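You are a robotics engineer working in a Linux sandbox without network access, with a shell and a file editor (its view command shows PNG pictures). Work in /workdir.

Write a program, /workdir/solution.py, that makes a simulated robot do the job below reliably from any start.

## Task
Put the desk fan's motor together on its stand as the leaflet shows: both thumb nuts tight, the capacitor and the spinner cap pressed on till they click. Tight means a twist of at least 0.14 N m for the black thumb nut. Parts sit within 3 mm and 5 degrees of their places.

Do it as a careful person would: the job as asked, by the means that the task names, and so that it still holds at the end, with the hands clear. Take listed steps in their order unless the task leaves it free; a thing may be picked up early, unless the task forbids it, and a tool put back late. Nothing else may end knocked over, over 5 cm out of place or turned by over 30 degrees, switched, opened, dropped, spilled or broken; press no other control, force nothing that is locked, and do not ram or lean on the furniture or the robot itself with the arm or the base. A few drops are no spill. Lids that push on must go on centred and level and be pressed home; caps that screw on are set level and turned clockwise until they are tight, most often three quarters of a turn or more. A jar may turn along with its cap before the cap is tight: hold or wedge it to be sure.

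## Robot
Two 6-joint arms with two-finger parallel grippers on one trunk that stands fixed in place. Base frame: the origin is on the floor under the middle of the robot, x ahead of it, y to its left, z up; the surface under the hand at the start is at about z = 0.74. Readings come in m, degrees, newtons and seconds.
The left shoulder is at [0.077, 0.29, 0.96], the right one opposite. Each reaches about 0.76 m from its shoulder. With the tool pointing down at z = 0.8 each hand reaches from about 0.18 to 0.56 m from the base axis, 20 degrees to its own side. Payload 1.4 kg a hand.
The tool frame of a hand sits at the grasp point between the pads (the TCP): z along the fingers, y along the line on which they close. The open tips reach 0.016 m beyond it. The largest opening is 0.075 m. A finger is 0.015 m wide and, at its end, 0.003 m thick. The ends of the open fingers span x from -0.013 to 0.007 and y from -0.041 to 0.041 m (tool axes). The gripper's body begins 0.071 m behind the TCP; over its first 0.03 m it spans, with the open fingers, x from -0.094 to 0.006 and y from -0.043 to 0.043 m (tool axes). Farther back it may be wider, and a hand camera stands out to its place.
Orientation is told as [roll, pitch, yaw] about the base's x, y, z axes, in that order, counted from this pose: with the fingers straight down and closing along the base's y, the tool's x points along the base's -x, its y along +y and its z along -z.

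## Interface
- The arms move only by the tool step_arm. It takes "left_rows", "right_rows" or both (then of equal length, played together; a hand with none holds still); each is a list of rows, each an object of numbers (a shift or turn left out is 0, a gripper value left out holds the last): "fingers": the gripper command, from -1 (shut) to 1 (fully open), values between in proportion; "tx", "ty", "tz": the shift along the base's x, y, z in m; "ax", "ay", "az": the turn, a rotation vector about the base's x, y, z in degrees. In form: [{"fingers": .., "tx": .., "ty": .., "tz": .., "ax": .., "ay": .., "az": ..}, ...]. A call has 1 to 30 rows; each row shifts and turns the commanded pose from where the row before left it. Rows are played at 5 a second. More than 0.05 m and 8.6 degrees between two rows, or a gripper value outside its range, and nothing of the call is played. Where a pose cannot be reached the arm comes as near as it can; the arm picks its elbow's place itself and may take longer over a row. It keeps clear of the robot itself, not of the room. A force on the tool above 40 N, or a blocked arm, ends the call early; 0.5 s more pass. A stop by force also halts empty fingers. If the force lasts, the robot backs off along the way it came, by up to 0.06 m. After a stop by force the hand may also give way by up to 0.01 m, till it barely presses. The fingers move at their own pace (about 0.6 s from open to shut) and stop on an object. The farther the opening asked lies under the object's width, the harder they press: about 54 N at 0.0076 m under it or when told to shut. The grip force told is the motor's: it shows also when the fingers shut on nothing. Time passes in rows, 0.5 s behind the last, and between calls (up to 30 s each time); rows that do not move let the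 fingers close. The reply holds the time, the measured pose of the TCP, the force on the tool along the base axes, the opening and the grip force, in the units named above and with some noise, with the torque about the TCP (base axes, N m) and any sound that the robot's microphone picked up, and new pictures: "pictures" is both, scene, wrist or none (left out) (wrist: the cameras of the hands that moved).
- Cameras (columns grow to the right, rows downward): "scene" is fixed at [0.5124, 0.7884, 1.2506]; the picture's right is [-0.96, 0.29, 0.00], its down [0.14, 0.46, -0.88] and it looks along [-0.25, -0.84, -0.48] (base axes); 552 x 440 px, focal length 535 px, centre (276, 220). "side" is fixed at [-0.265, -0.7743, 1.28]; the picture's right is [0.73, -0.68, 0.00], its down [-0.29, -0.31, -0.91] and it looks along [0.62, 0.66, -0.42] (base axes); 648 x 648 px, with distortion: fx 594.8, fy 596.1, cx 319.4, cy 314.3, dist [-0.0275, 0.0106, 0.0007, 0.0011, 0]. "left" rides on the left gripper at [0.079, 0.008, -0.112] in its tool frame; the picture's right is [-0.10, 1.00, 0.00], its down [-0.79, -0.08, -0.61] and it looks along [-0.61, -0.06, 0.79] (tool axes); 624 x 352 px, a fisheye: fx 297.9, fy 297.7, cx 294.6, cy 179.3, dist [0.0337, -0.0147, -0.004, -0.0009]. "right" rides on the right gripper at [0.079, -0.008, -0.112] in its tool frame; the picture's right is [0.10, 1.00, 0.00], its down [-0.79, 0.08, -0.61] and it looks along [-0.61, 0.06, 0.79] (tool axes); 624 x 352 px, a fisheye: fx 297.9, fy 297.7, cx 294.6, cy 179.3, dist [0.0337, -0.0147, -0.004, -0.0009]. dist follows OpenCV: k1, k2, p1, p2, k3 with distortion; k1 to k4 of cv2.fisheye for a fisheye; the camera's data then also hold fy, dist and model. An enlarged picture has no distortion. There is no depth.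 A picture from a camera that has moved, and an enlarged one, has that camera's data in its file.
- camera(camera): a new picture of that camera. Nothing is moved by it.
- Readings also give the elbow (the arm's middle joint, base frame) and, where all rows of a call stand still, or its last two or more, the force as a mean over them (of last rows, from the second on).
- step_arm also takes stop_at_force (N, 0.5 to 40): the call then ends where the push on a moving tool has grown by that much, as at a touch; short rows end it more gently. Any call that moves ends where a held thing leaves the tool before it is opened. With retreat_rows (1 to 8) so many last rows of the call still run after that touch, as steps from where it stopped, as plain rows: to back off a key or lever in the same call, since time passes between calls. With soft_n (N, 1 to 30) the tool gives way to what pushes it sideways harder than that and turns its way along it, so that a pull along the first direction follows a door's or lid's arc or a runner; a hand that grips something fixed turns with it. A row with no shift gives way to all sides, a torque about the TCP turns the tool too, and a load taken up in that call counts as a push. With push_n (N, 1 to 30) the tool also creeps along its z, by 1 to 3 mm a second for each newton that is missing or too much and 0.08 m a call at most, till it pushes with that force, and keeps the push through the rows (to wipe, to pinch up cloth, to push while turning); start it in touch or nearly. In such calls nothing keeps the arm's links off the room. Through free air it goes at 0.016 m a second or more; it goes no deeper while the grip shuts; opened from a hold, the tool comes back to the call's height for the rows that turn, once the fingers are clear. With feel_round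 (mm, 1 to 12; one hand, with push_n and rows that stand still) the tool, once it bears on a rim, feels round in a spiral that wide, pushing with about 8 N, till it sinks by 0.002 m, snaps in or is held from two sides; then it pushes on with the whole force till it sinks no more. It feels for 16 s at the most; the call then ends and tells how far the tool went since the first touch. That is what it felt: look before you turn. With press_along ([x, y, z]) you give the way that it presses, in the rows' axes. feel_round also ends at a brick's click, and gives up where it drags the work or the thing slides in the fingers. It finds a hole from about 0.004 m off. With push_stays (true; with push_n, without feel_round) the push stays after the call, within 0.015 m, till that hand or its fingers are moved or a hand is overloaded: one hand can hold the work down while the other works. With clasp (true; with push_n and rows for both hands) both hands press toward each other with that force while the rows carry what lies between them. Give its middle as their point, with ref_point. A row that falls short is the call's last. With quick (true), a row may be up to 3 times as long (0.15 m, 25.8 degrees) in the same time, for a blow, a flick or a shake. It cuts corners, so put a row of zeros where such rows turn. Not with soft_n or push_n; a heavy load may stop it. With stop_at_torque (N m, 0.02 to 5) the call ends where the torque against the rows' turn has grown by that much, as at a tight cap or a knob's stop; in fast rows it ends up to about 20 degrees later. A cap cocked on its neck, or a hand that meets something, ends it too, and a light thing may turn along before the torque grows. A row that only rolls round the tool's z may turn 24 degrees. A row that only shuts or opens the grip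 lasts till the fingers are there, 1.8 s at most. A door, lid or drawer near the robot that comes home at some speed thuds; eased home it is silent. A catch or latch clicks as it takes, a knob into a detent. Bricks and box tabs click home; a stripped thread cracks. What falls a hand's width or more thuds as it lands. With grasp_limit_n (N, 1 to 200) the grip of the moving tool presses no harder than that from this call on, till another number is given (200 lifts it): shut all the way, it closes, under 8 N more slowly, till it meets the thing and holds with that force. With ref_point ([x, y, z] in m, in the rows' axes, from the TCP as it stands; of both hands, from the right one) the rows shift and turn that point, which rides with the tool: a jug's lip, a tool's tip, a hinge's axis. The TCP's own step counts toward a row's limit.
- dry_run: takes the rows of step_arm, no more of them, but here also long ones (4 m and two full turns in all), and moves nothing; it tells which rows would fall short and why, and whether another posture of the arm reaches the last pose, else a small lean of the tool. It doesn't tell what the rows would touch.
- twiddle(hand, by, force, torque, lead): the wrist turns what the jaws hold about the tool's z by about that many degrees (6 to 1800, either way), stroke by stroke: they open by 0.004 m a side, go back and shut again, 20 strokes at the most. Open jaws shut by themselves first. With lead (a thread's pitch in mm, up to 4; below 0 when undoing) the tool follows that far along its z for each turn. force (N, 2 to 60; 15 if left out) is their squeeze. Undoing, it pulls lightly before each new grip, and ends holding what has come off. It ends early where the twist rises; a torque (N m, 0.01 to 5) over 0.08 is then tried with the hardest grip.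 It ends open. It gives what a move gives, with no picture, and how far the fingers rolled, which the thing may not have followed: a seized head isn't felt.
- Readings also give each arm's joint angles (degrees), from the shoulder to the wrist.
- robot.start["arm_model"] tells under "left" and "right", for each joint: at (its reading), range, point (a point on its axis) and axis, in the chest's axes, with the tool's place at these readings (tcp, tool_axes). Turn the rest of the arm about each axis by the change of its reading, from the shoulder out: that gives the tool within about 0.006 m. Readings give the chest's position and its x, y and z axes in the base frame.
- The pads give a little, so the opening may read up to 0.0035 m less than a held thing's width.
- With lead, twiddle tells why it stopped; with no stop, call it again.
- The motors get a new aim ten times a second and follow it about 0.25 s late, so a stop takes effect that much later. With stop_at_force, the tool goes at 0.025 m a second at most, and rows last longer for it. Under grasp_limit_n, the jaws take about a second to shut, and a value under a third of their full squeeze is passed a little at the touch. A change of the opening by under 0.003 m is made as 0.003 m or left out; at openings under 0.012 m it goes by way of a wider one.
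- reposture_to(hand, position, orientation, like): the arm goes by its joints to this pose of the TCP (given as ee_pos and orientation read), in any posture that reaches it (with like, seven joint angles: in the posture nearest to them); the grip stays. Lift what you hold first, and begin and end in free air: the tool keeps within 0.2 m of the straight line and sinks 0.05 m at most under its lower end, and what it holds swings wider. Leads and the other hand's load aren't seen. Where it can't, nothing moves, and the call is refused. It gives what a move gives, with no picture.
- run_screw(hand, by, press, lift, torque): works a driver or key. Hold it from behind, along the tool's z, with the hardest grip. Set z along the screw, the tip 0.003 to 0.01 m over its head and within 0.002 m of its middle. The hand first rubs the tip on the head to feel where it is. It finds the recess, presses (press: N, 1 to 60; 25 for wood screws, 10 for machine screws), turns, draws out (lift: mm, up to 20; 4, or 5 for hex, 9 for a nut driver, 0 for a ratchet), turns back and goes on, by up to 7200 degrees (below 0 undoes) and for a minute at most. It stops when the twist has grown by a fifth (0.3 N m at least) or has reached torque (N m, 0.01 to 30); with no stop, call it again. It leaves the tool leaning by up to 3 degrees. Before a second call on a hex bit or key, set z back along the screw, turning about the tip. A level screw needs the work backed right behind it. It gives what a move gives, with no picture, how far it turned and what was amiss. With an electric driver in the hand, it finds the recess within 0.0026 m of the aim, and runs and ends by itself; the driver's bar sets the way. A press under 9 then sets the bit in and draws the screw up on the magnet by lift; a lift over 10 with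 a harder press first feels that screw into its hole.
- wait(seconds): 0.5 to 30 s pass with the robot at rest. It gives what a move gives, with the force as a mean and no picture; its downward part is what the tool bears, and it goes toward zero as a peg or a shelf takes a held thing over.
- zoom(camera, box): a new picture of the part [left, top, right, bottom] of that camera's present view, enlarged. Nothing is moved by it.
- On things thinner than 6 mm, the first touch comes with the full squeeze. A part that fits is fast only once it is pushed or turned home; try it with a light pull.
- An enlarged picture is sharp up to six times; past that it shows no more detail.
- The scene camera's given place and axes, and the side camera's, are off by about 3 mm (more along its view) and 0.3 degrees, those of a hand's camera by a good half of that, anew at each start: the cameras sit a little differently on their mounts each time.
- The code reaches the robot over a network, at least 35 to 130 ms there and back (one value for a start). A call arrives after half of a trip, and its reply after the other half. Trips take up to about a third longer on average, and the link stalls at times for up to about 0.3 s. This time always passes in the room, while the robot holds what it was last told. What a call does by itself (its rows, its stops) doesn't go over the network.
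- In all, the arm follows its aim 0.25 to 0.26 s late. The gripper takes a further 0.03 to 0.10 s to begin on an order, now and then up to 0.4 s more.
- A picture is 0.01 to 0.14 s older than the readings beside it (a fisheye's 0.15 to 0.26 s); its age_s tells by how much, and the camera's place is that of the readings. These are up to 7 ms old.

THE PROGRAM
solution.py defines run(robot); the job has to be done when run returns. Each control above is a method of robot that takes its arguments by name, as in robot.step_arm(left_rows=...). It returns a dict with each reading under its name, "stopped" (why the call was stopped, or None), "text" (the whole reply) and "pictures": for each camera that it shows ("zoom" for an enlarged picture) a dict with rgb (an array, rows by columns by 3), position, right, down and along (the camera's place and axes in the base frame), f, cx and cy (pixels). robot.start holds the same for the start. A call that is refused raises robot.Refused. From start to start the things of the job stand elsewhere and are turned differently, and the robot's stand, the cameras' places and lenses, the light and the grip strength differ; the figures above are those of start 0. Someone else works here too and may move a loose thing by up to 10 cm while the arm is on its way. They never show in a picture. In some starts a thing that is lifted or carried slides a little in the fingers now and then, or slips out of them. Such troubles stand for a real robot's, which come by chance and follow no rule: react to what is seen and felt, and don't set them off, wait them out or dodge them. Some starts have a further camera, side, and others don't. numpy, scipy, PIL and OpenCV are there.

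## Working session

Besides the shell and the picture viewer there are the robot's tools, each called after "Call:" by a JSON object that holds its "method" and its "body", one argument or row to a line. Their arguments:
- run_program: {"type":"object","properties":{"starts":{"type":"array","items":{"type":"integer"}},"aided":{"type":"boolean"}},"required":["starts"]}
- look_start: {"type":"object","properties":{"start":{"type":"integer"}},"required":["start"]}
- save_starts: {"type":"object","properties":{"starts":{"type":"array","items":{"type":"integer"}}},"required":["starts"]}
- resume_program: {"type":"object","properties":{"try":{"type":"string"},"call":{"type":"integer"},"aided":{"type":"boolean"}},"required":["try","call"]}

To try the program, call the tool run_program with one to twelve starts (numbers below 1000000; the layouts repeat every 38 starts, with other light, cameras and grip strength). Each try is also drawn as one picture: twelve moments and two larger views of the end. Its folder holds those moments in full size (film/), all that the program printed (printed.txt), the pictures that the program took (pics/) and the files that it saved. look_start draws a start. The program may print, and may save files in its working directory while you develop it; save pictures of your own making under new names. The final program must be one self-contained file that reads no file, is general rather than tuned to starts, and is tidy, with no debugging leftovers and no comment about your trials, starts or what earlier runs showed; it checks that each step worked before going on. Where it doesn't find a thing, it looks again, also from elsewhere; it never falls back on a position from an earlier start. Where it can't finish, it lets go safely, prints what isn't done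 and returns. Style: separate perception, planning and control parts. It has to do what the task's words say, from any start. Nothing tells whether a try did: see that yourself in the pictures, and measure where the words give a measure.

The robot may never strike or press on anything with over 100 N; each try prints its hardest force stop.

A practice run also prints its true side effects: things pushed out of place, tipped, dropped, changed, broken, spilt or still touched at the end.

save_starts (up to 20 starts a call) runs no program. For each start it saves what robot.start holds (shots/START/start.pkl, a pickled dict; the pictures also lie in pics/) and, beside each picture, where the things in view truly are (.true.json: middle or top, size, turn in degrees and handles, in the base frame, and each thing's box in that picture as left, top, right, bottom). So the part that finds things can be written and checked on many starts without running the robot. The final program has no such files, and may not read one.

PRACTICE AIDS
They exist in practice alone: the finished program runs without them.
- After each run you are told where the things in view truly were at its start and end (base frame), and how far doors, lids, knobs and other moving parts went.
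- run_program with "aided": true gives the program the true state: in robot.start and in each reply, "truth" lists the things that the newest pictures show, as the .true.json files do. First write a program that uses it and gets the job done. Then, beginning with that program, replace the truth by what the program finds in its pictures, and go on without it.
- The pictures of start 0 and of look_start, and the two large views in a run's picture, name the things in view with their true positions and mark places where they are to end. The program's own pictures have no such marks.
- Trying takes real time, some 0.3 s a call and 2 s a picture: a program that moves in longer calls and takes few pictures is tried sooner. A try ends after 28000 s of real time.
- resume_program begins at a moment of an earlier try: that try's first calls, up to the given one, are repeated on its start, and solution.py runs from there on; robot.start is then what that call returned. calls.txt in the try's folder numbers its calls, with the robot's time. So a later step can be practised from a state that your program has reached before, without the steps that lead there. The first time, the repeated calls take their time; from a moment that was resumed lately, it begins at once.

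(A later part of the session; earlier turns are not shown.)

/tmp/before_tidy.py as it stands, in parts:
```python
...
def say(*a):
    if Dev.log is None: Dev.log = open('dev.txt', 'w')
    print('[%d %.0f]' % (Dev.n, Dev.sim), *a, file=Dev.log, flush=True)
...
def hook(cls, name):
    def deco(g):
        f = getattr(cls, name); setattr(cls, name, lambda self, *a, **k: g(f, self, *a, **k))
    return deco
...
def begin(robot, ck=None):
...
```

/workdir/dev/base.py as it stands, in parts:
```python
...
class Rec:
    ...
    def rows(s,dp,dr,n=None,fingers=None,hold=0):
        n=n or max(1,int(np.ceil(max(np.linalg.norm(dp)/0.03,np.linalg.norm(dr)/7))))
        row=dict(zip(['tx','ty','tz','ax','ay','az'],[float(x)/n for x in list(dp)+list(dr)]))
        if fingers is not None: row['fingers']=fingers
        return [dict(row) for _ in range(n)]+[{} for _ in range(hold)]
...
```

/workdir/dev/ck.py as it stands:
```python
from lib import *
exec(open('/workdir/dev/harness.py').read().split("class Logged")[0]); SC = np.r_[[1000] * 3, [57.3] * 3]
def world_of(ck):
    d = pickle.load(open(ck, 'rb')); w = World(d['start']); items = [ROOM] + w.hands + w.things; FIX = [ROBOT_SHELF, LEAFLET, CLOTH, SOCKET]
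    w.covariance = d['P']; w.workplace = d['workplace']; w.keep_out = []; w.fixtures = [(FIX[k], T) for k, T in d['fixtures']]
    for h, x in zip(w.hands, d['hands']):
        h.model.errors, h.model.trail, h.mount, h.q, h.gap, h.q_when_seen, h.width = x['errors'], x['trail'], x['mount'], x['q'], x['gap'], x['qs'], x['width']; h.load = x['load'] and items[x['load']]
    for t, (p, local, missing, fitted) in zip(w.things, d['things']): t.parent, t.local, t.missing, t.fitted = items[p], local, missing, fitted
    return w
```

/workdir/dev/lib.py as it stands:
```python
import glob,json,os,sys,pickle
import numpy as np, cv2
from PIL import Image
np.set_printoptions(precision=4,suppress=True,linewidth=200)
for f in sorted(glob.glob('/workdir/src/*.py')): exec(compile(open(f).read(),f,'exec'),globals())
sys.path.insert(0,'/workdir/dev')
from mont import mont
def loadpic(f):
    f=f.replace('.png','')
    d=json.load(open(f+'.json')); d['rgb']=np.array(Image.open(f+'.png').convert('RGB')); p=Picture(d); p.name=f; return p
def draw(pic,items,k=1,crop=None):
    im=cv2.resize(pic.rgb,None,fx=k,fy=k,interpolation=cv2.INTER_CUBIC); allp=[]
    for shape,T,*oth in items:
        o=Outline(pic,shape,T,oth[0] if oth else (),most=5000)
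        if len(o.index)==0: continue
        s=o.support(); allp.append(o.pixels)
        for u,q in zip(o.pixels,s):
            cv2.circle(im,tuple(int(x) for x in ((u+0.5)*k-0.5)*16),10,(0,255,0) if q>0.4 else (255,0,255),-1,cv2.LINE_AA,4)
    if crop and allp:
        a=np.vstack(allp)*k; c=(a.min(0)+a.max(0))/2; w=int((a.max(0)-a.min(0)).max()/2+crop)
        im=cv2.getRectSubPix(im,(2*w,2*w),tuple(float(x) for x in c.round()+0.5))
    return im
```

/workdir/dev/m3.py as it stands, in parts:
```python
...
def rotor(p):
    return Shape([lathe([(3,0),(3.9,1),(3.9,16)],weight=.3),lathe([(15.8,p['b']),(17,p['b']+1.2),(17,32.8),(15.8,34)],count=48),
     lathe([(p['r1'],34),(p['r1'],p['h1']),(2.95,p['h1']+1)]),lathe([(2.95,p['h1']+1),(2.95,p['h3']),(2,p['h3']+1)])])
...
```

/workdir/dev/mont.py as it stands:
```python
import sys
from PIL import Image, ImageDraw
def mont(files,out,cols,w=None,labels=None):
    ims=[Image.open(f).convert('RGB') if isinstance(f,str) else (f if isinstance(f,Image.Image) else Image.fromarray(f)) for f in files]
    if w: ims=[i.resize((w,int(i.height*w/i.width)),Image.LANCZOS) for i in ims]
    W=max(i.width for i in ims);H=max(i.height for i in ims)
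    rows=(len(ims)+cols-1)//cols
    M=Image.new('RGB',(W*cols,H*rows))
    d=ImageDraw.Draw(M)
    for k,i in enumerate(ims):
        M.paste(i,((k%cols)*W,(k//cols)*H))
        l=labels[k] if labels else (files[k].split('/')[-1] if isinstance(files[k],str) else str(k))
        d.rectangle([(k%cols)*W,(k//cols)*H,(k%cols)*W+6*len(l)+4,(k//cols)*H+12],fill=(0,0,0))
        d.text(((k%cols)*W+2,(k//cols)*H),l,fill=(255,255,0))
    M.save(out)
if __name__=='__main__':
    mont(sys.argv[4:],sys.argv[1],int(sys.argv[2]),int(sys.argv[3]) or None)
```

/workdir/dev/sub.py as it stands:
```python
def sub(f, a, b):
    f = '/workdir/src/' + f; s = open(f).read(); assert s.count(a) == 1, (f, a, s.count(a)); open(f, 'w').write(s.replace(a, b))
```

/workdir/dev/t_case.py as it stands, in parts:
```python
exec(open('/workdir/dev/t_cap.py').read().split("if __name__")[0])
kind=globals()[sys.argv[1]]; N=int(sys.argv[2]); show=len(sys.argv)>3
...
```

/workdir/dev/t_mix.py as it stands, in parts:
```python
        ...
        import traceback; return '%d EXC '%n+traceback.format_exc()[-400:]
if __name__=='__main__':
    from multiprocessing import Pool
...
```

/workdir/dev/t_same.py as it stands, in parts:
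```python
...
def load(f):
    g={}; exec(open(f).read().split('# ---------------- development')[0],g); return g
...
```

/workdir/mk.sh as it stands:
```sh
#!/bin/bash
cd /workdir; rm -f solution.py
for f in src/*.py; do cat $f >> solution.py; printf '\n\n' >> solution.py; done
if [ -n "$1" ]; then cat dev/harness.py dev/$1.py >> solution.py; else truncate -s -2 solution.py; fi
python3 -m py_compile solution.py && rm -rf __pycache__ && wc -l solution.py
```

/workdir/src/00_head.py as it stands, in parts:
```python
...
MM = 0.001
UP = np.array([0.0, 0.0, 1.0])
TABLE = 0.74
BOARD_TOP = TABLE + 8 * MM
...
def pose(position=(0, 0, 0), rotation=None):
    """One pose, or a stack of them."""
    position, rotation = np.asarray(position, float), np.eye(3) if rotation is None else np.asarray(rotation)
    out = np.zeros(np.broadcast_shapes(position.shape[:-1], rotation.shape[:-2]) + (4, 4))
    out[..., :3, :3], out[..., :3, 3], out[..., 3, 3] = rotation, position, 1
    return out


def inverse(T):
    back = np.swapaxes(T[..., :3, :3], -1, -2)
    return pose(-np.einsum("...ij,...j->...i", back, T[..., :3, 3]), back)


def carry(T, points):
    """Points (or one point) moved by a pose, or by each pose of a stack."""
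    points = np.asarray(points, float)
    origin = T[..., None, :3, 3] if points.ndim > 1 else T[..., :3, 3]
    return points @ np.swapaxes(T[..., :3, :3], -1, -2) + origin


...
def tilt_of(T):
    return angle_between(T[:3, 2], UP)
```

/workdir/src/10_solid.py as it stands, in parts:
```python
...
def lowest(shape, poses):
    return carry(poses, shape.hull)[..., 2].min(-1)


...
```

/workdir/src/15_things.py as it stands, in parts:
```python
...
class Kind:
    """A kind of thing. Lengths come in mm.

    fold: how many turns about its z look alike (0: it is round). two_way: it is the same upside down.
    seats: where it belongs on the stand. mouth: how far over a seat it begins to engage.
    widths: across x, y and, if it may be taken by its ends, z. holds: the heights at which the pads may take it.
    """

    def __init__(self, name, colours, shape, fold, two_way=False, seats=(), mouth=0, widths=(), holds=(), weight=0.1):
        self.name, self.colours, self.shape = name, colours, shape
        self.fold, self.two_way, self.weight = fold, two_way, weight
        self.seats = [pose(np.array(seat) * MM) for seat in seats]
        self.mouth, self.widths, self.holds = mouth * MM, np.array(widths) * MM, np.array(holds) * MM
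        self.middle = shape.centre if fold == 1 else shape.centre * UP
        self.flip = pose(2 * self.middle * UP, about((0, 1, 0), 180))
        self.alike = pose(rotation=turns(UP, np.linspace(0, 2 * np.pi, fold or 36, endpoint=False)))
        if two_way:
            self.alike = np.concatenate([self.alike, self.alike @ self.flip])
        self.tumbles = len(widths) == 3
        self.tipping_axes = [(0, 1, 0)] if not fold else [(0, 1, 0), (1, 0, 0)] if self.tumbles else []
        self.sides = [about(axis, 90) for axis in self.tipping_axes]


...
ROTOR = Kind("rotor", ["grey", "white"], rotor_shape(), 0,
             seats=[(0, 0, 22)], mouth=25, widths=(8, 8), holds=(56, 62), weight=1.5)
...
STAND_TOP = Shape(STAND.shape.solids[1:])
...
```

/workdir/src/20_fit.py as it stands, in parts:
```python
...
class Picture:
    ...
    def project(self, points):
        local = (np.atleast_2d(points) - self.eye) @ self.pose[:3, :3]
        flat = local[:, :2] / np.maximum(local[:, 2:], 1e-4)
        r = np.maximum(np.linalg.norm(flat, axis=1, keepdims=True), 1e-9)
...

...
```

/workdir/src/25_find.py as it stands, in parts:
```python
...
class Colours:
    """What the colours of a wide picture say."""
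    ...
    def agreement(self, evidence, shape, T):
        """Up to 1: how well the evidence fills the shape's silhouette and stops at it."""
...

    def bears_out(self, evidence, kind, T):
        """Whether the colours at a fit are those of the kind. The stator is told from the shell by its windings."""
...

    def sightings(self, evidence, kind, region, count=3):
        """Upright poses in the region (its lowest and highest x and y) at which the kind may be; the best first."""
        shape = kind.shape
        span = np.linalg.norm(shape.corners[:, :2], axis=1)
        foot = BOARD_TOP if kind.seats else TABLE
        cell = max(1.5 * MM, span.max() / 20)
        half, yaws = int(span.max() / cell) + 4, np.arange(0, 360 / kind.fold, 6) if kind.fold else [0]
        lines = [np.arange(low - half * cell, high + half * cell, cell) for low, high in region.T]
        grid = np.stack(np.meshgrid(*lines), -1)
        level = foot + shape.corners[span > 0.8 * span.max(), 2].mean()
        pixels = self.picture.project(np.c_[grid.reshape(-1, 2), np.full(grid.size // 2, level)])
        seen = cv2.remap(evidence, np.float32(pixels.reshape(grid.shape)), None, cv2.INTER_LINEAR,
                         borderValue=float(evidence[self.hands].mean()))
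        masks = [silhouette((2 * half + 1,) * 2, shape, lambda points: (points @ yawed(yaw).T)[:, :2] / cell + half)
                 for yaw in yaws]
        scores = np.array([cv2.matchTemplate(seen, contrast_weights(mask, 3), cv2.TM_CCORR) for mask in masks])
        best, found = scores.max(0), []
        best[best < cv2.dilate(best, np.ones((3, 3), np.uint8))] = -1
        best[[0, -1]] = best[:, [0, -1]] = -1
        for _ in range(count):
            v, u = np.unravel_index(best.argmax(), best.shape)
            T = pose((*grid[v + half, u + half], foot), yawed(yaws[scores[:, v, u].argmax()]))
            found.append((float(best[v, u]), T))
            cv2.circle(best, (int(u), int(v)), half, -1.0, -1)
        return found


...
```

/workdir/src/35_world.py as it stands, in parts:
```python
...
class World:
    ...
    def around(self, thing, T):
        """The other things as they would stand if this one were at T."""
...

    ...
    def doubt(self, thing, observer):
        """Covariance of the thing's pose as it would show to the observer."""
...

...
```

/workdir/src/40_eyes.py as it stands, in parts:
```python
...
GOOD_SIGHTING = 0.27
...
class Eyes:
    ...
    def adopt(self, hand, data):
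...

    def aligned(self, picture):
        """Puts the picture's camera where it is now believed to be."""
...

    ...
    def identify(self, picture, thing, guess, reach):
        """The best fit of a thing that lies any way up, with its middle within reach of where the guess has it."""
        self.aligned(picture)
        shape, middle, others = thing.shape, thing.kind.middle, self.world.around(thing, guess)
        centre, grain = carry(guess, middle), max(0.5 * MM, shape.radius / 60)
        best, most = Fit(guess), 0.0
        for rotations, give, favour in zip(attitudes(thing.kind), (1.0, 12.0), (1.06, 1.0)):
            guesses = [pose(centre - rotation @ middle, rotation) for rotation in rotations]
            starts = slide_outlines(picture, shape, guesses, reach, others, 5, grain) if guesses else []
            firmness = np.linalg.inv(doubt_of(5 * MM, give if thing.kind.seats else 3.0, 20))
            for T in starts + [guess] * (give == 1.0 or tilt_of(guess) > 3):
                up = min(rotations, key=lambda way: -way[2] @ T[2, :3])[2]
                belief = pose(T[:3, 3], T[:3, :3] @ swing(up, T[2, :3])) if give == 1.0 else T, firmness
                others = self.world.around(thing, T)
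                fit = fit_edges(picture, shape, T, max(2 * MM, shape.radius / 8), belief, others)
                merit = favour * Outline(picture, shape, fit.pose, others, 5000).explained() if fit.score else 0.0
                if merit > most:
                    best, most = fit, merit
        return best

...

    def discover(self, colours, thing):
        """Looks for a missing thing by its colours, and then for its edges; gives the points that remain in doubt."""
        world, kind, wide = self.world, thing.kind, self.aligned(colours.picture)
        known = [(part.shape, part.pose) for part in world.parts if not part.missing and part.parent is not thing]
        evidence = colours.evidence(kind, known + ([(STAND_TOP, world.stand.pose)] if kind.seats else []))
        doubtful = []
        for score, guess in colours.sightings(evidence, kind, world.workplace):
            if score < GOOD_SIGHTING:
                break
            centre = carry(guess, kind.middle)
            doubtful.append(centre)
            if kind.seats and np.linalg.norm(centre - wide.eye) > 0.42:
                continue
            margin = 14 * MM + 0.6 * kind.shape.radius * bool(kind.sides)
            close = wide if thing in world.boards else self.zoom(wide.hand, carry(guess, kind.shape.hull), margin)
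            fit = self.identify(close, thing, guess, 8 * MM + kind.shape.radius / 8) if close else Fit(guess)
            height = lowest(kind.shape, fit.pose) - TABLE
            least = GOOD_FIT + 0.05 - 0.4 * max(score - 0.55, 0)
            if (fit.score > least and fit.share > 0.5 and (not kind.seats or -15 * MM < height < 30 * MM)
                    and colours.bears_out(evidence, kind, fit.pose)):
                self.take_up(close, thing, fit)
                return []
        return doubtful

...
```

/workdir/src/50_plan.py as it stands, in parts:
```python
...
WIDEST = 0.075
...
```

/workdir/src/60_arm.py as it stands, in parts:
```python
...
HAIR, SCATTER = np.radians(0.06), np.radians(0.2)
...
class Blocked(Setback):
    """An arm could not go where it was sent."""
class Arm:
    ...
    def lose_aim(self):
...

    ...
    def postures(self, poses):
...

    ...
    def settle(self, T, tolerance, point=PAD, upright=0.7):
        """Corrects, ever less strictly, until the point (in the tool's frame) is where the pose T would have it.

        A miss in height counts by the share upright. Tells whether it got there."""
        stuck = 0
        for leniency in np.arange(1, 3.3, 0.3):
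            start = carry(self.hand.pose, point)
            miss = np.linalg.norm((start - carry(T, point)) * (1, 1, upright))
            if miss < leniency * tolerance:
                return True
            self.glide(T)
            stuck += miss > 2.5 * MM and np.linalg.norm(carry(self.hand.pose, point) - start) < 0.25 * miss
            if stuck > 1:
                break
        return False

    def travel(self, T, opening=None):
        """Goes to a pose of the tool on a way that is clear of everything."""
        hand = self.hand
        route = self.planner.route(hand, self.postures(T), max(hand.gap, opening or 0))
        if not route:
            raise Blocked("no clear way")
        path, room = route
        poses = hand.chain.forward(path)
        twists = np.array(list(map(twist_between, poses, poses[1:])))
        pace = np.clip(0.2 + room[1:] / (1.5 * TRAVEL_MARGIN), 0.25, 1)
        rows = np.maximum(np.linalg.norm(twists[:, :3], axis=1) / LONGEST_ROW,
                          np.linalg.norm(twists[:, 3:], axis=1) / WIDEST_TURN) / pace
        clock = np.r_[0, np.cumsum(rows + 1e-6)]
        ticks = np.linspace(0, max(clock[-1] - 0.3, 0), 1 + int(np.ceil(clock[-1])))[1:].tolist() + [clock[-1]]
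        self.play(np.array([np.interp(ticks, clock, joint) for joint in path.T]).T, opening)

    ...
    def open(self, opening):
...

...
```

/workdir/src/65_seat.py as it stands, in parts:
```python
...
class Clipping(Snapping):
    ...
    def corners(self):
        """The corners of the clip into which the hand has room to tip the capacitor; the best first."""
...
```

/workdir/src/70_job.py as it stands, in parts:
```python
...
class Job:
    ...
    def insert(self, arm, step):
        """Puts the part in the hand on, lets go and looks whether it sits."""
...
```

```bash
cd /workdir && cp -r src old/src_h && cat > /tmp/e.py <<'EOF'
import sys; sys.path.insert(0,'/workdir/dev')
from sub import sub
sub('15_things.py','''        self.middle = shape.centre if fold == 1 else shape.centre * UP
''','''        self.middle = shape.centre if fold == 1 else shape.centre * UP
        spans = np.linalg.norm(shape.corners[:, :2], axis=1)
        self.span, self.bulk = spans.max(), np.r_[self.middle[:2], shape.corners[spans > 0.8 * spans.max(), 2].mean()]
''')
sub('15_things.py','''    widths: across x, y and, if it may be taken by its ends, z. holds: the heights at which the pads may take it.
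''','''    widths: across x, y and, if it may be taken by its ends, z. holds: the heights at which the pads may take it.
    Its span is how far it reaches out from its z, and its bulk is the point at whose height it does so.
''')
sub('25_find.py','''    def sightings(self, evidence, kind, region, count=3):
        """Upright poses in the region (its lowest and highest x and y) at which the kind may be; the best first."""
        shape = kind.shape
        span = np.linalg.norm(shape.corners[:, :2], axis=1)
        foot = BOARD_TOP if kind.seats else TABLE
        cell = max(1.5 * MM, span.max() / 20)
        half, yaws = int(span.max() / cell) + 4, np.arange(0, 360 / kind.fold, 6) if kind.fold else [0]
''','''    def sightings(self, evidence, kind, region, foot, count=3):
        """Scores and upright poses, at the height foot, at which the kind may be in the region (corners in x and y)."""
        shape, cell = kind.shape, max(1.5 * MM, kind.span / 20)
        half, yaws = int(kind.span / cell) + 4, np.arange(0, 360 / kind.fold, 6) if kind.fold else [0]
''')
sub('25_find.py','''        level = foot + shape.corners[span > 0.8 * span.max(), 2].mean()
        pixels = self.picture.project(np.c_[grid.reshape(-1, 2), np.full(grid.size // 2, level)])
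''','''        pixels = self.picture.project(np.c_[grid.reshape(-1, 2), np.full(grid.size // 2, foot + kind.bulk[2])])
''')
sub('40_eyes.py','''        """The best fit of a thing that lies any way up, with its middle within reach of where the guess has it."""
        self.aligned(picture)
        shape, middle, others = thing.shape, thing.kind.middle, self.world.around(thing, guess)
        centre, grain = carry(guess, middle), max(0.5 * MM, shape.radius / 60)
''','''        """The best fit of a thing that lies any way up, with its bulk within reach of where the guess has it."""
        self.aligned(picture)
        shape, bulk, others = thing.shape, thing.kind.bulk, self.world.around(thing, guess)
        centre, grain = carry(guess, bulk), max(0.5 * MM, shape.radius / 60)
''')
sub('40_eyes.py','pose(centre - rotation @ middle, rotation)','pose(centre - rotation @ bulk, rotation)')
sub('40_eyes.py','''    def discover(self, colours, thing):
        """Looks for a missing thing by its colours, and then for its edges; gives the points that remain in doubt."""
        world, kind, wide = self.world, thing.kind, self.aligned(colours.picture)
        known = [(part.shape, part.pose) for part in world.parts if not part.missing and part.parent is not thing]
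        evidence = colours.evidence(kind, known + ([(STAND_TOP, world.stand.pose)] if kind.seats else []))
        doubtful = []
        for score, guess in colours.sightings(evidence, kind, world.workplace):
            if score < GOOD_SIGHTING:
                break
            centre = carry(guess, kind.middle)
''','''    def sightings(self, colours, thing):
        """Where the colours suggest a missing thing: on the table or, if it was lost near it, on the stand.

        Each comes as a score, a pose and the evidence for it; the best first."""
        world, kind, found = self.world, thing.kind, []
        known = [(part.shape, part.pose) for part in world.parts if not part.missing and part.parent is not thing]
        haunts = [(world.workplace, TABLE, known)]
        if kind.seats:
            stand, twins = world.stand.pose, [body for body in known if body[0] is kind.shape]
            haunts = [(world.workplace, BOARD_TOP, known + [(STAND_TOP, stand)])]
            if thing.found and np.linalg.norm((thing.centre - stand[:3, 3])[:2]) < 0.09 + kind.span:
                haunts.append((stand[:2, 3] + [[-0.06], [0.06]], (stand @ kind.seats[0])[2, 3], twins))
        for region, foot, others in haunts:
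            evidence = colours.evidence(kind, others)
            found += [(score, guess, evidence) for score, guess in colours.sightings(evidence, kind, region, foot)]
        return sorted((item for item in found if item[0] > GOOD_SIGHTING), key=lambda item: -item[0])

    def discover(self, colours, thing):
        """Looks for a missing thing by its colours, and then for its edges; gives the points that remain in doubt."""
        world, kind, wide, doubtful = self.world, thing.kind, self.aligned(colours.picture), []
        for score, guess, evidence in self.sightings(colours, thing):
            centre = carry(guess, kind.bulk)
''')
sub('40_eyes.py','''            height = lowest(kind.shape, fit.pose) - TABLE
''','''            height = lowest(kind.shape, fit.pose)
''')
sub('40_eyes.py','''            if (fit.score > least and fit.share > 0.5 and (not kind.seats or -15 * MM < height < 30 * MM)
                    and colours.bears_out(evidence, kind, fit.pose)):
''','''            resting = not kind.seats or TABLE - 15 * MM < height < guess[2, 3] + 22 * MM
            if fit.score > least and fit.share > 0.5 and resting and colours.bears_out(evidence, kind, fit.pose):
''')
sub('60_arm.py','''        route = self.planner.route(hand, self.postures(T), max(hand.gap, opening or 0))
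''','''        route = self.planner.route(hand, self.postures(T), max(hand.gap, opening or 0))
        if not route and opening and opening < hand.gap:
            self.open(opening)
            route = self.planner.route(hand, self.postures(T), opening)
''')
sub('60_arm.py','''            stuck += miss > 2.5 * MM and np.linalg.norm(carry(self.hand.pose, point) - start) < 0.25 * miss
            if stuck > 1:
                break
''','''            if miss > 2.5 * MM and np.linalg.norm(carry(self.hand.pose, point) - start) < 0.25 * miss:
                stuck, self.aim_doubt = stuck + 1, self.aim_doubt + SCATTER ** 2
            if stuck > 2:
                break
''')
EOF
python3 /tmp/e.py && cat dev/sub.py; head -5 runs/041_start431/calls.txt | cut -c1-200; grep -n "" runs/041_start431/calls.txt | sed -n '224,232p' | cut -c1-200
```

```text
def sub(f, a, b):
    f = '/workdir/src/' + f; s = open(f).read(); assert s.count(a) == 1, (f, a, s.count(a)); open(f, 'w').write(s.replace(a, b))
1 0.6 s camera
2 1.3 s zoom
3 7.6 s camera
4 13.6 s step_arm
5 15.8 s step_arm
224:224 503.1 s step_arm
225:225 503.1 s camera
226:226 504.5 s zoom
227:227 510.5 s zoom
228:228 520.4 s step_arm
229:229 520.4 s camera
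230:230 521.6 s zoom
231:231 526.7 s zoom
232:232 535.8 s step_arm
```

```bash
cd /workdir && cat > dev/t_rot.py <<'EOF'
from ck import *
import time
run='/workdir/runs/041_start431/'
calls=[l.split() for l in open(run+'calls.txt')]
print(len([c for c in calls if c[-1] in('camera','zoom')]), len(glob.glob(run+'pics/*.png')))
fs=sorted(glob.glob(run+'pics/*.png'),key=lambda f:int(os.path.basename(f).split('_')[0]))
print([os.path.basename(f)[:-4] for f in fs[:70]])
EOF
python3 dev/t_rot.py; python3 - <<'EOF'
import glob,os,sys,json
sys.path.insert(0,'/workdir/dev')
from mont import mont
fs=sorted(glob.glob('/workdir/runs/041_start431/pics/*.png'),key=lambda f:int(os.path.basename(f).split('_')[0]))
print(json.load(open(fs[40].replace('.png','.json'))))
mont(fs[14:62],'/tmp/m.png',12,130)
EOF
```

```text
498 502
['000_scene', '000_left', '000_right', '000_side', '001_left', '002_zoom', '003_right', '008_right', '009_zoom', '013_right', '014_zoom', '018_left', '021_left', '022_zoom', '023_zoom', '025_zoom', '026_zoom', '028_zoom', '031_left', '032_zoom', '033_zoom', '037_left', '040_left', '042_left', '045_left', '049_right', '050_zoom', '054_right', '055_zoom', '059_zoom', '079_zoom', '082_zoom', '092_zoom', '094_zoom', '095_left', '098_zoom', '107_zoom', '110_zoom', '111_zoom', '122_zoom', '123_zoom', '137_zoom', '138_zoom', '148_zoom', '149_zoom', '158_zoom', '159_zoom', '167_zoom', '168_zoom', '179_left', '187_zoom', '188_left', '190_zoom', '197_zoom', '199_zoom', '200_zoom', '209_zoom', '210_zoom', '213_zoom', '214_right', '216_zoom', '222_zoom', '224_zoom', '225_zoom', '239_zoom', '240_zoom', '243_zoom', '244_left', '247_zoom', '264_left']
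{'position': [0.3842, 0.0195, 0.9198], 'right': [-0.4363, 0.8952, -0.0908], 'down': [0.8146, 0.4359, 0.3825], 'along': [0.382, 0.0929, -0.9195], 'f': 474.4, 'cx': 344.3, 'cy': 424.6, 'age_s': 0.195}
```

View /tmp/m.png

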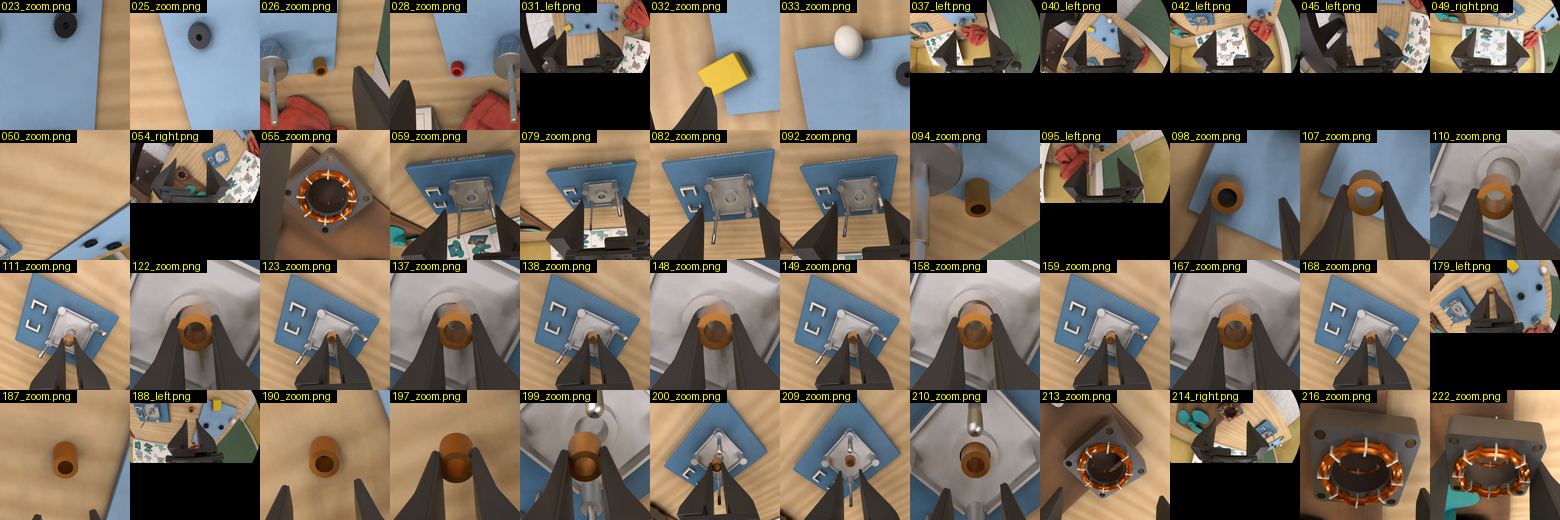

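```bash
cd /workdir && cat > dev/t_rot.py <<'EOF'
from ck import *
import time
from multiprocessing import Pool
run='/workdir/runs/041_start431/'
fs=sorted(glob.glob(run+'pics/*.png'),key=lambda f:int(os.path.basename(f).split('_')[0]))[4:]
calls=[int(l.split()[0]) for l in open(run+'calls.txt') if l.split()[-1] in ('camera','zoom')]
at=dict(zip(calls,fs))
def one(c):
    w=world_of(run+'ck_2.pkl'); E=Eyes(None,w); hand=w.hands[0]; rotor=w.parts[2]; rotor.missing=True
    def data(f):
        d=json.load(open(f.replace('.png','.json'))); d['rgb']=np.array(Image.open(f).convert('RGB')); return d
    wide=E.adopt(hand,data(at[c-1])); col=Colours(wide); S=E.sightings(col,rotor)
    close=E.adopt(hand,data(at[c])); score,guess,ev=S[0]; t=time.time()
    fit=E.identify(close,rotor,guess,8*MM+rotor.shape.radius/8)
    print(c,'sight %.2f'%score,guess[:3,3],'fit %.2f share %.2f tilt %.0f'%(fit.score,fit.share,tilt_of(fit.pose)),carry(fit.pose,ROTOR.middle)*1000,'low %.0f'%(lowest(ROTOR.shape,fit.pose)*1000),'agree %.2f'%col.agreement(ev,ROTOR.shape,fit.pose),'t %.1f'%(time.time()-t),flush=True)
    return draw(close,[(ROTOR.shape,fit.pose)])
if __name__=='__main__':
    with Pool(4) as p: ims=p.map(one,[226,230,234,238,253,258,262])
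    mont(ims,'/tmp/m.png',4,380)
EOF
OMP_NUM_THREADS=1 python3 dev/t_rot.py; awk -F'[][ ]' '$2>=76 && $2<=100' runs/041_start431/dev.txt | grep -E "OFFSET|match|release|>take" | cut -c1-170 | head -50
```

```text
230 sight 0.53 [0.57 0.29 0.75] fit 0.51 share 1.00 tilt 99 [541.91 281.29 762.89] low 749 agree 0.66 t 9.9
238 sight 0.54 [0.57 0.29 0.75] fit 0.49 share 1.00 tilt 99 [541.92 281.6  762.84] low 749 agree 0.65 t 9.8
234 sight 0.49 [0.57 0.29 0.75] fit 0.52 share 1.00 tilt 93 [539.41 289.38 766.19] low 750 agree 0.63 t 10.3
226 sight 0.54 [0.57 0.29 0.75] fit 0.62 share 0.91 tilt 99 [541.29 286.76 762.38] low 748 agree 0.70 t 11.0
258 sight 0.53 [0.57 0.29 0.75] fit 0.56 share 0.93 tilt 94 [534.77 287.34 767.61] low 752 agree 0.61 t 7.0
253 sight 0.56 [0.57 0.29 0.75] fit 0.57 share 0.96 tilt 96 [536.4  279.72 765.39] low 750 agree 0.66 t 7.4
262 sight 0.48 [0.58 0.29 0.75] fit 0.68 share 1.00 tilt 100 [539.73 283.04 762.63] low 749 agree 0.49 t 8.1
[83 205] match bush score 0.85 share 0.85 inn [ 0.95 -1.94  1.84  0.74  0.23  0.24] sd [0.8  1.11 1.01 2.62 1.99 1.53] chi 4 t 0.3
[83 205] >release left 0.014 Goal
[83 205] <release Reach(steep 16 w 14 open 20 at [427.18  45.37 779.68]) cpu 0.1
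[85 211] match bush score 0.83 share 0.85 inn [-0.37 -0.11  1.36  0.01  0.05  0.87] sd [0.62 0.4  0.97 0.96 1.37 1.56] chi 1 t 0.4
[86 211] match stand score 0.78 share 0.89 inn [-1.9   0.08 -1.16  0.19  0.19  0.05] sd [1.03 0.93 0.64 0.19 0.21 0.27] chi 7 t 0.4
[86 211] OFFSET bush after look None  [ 1.34  3.73 25.3 ] mouth 7 tilt 0.60 spin 0.10 goal [-3.64  1.02]
[88 214] OFFSET bush before sink [ 0.14  0.78 10.68] mouth 7 tilt 0.36 spin -0.10 goal [-0.89  0.04]
[89 216] OFFSET bush before stir [0.26 1.02 7.13] mouth 7 tilt 0.35 spin 0.07 goal [-0.97  0.1 ]
[90 222] OFFSET bush after stir True (0.0044, 0, 0.9) [ 1.9  -1.81  3.92] mouth 7 tilt 0.16 spin -0.34 goal [1.77 1.96]
[91 223] OFFSET bush before stir [ 0.25 -0.19  2.92] mouth 7 tilt 0.34 spin 0.03 goal [0.23 0.14]
[92 230] OFFSET bush after stir False (0.0015, 4, 0.9) [0.44 0.71 3.63] mouth 7 tilt 0.25 spin 0.11 goal [-0.69  0.32]
[92 230] OFFSET bush before stir [0.44 0.71 3.63] mouth 7 tilt 0.25 spin 0.11 goal [-0.69  0.32]
[93 236] OFFSET bush after stir False (0.004, 1, 1.2) [-0.19 -0.8   3.18] mouth 7 tilt 0.34 spin 0.15 goal [ 0.79 -0.3 ]
[93 236] OFFSET bush after sink False  [-0.19 -0.8   3.18] mouth 7 tilt 0.34 spin 0.15 goal [ 0.79 -0.3 ]
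[95 237] match bush score 0.81 share 0.83 inn [ 0.35  0.3   0.87  0.43 -0.39 -1.37] sd [0.61 0.39 0.96 0.93 1.35 1.59] chi 1 t 0.3
[96 237] match stand score 0.77 share 0.86 inn [ 0.29  0.4   1.24  0.12 -0.11  0.03] sd [0.51 0.48 0.35 0.12 0.13 0.2 ] chi 10 t 0.2
[96 237] OFFSET bush after look None  [-1.01 -1.92  9.76] mouth 7 tilt 0.17 spin -0.00 goal [ 1.97 -0.88]
[100 242] OFFSET bush before sink [-0.12 -0.11  9.99] mouth 7 tilt 0.20 spin -0.13 goal [ 0.17 -0.08]
```

View /tmp/m.png

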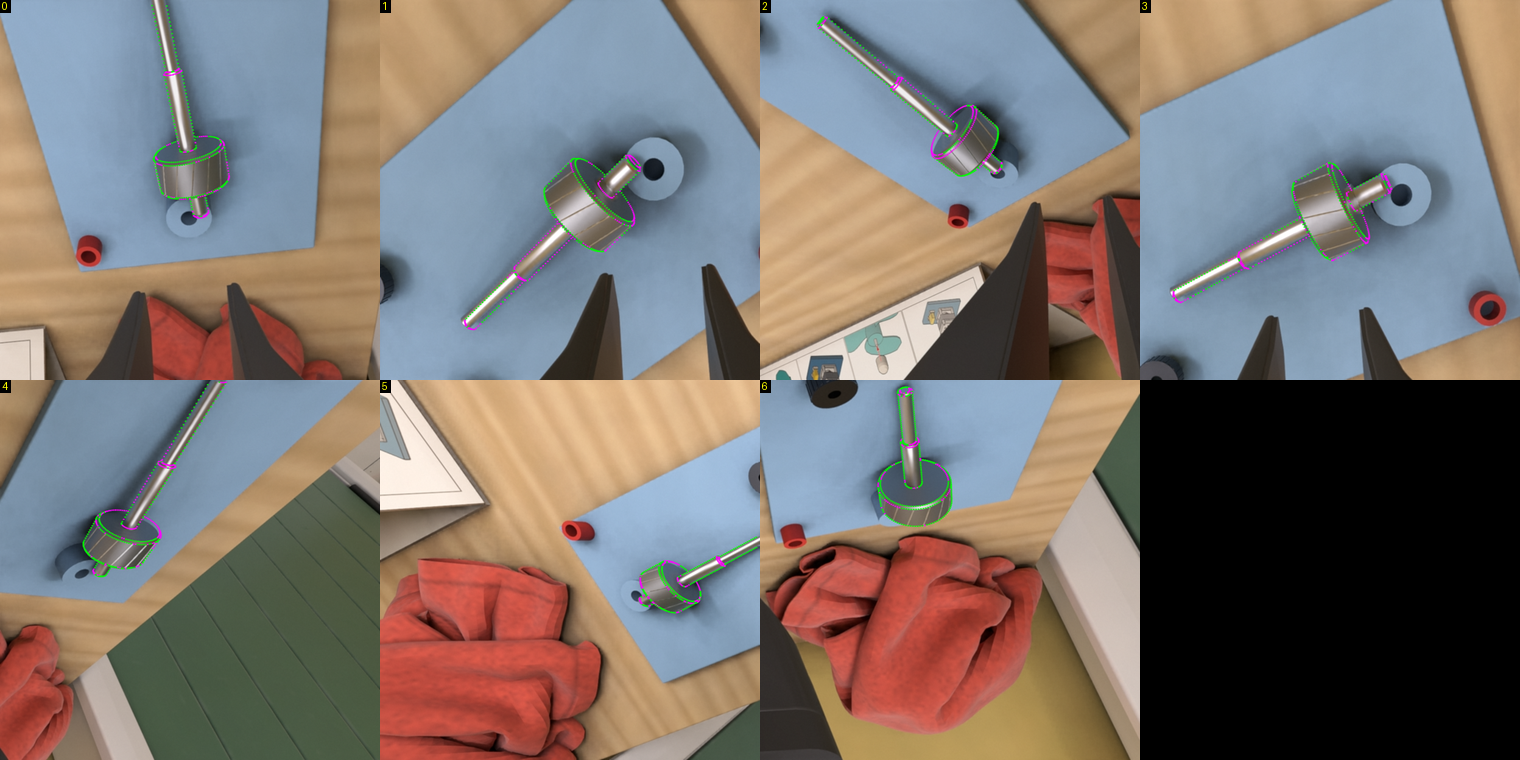

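```bash
cd /workdir && cat > dev/faults2.py <<'EOF'
@guarded
def run(robot):
    job = begin(robot); w = job.world
    rng = np.random.default_rng(int(abs(robot.start['left_ee_pos'][1]) * 1e4 + abs(robot.start['right_ee_pos'][0]) * 1e7))
    k0 = rng.integers(0, 10); drops = {w.parts[(k0 + d) % 10] for d in (0, 3, 6)}; armed = []; lost = []
    print('FAULTS drop near the stand', [t.kind.name for t in w.parts if t in drops])
    @hook(Seating, 'run')
    def _(f, self):
        if self.thing in drops: drops.discard(self.thing); armed.append(self.thing)
        return f(self)
    @hook(Arm, 'step')
    def _(f, self, rows, passed=(), **k):
        if not (armed and self.hand.load is armed[0] and len(rows) < 30): return f(self, rows, passed, **k)
        load = armed.pop(); n = max(len(rows) - 1 - int(rng.integers(0, 5)), 0); rows = [dict(r) for r in rows[:n + 2]]
        rows[n]['fingers'] = 2 * min(self.hand.gap + 0.014, WIDEST) / WIDEST - 1
        f(self, rows, (), **k); say('FAULT drop', load.kind.name, 'at', (inverse(w.stand.pose) @ load.pose)[:3, 3] * 1000)
        f(self, [{}] * 3); f(self, [{'fingers': -1.0}]); self.lose_aim(); raise Blocked('FAULT: dropped the ' + load.kind.name)
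    @hook(Job, 'recover')
    def _(f, self):
        lost.append(str(self.trouble))
        if 'FAULT' not in lost[-1] and lost[-3:] == lost[-1:] * 3 or sum('not to be found' in x for x in lost[-2:]) == 2: raise SystemError('given up: ' + lost[-1])
        return f(self)
    job.run()
EOF
./mk.sh faults2 && awk 'length > 120' src/*.py
```

```text
2762 solution.py
```

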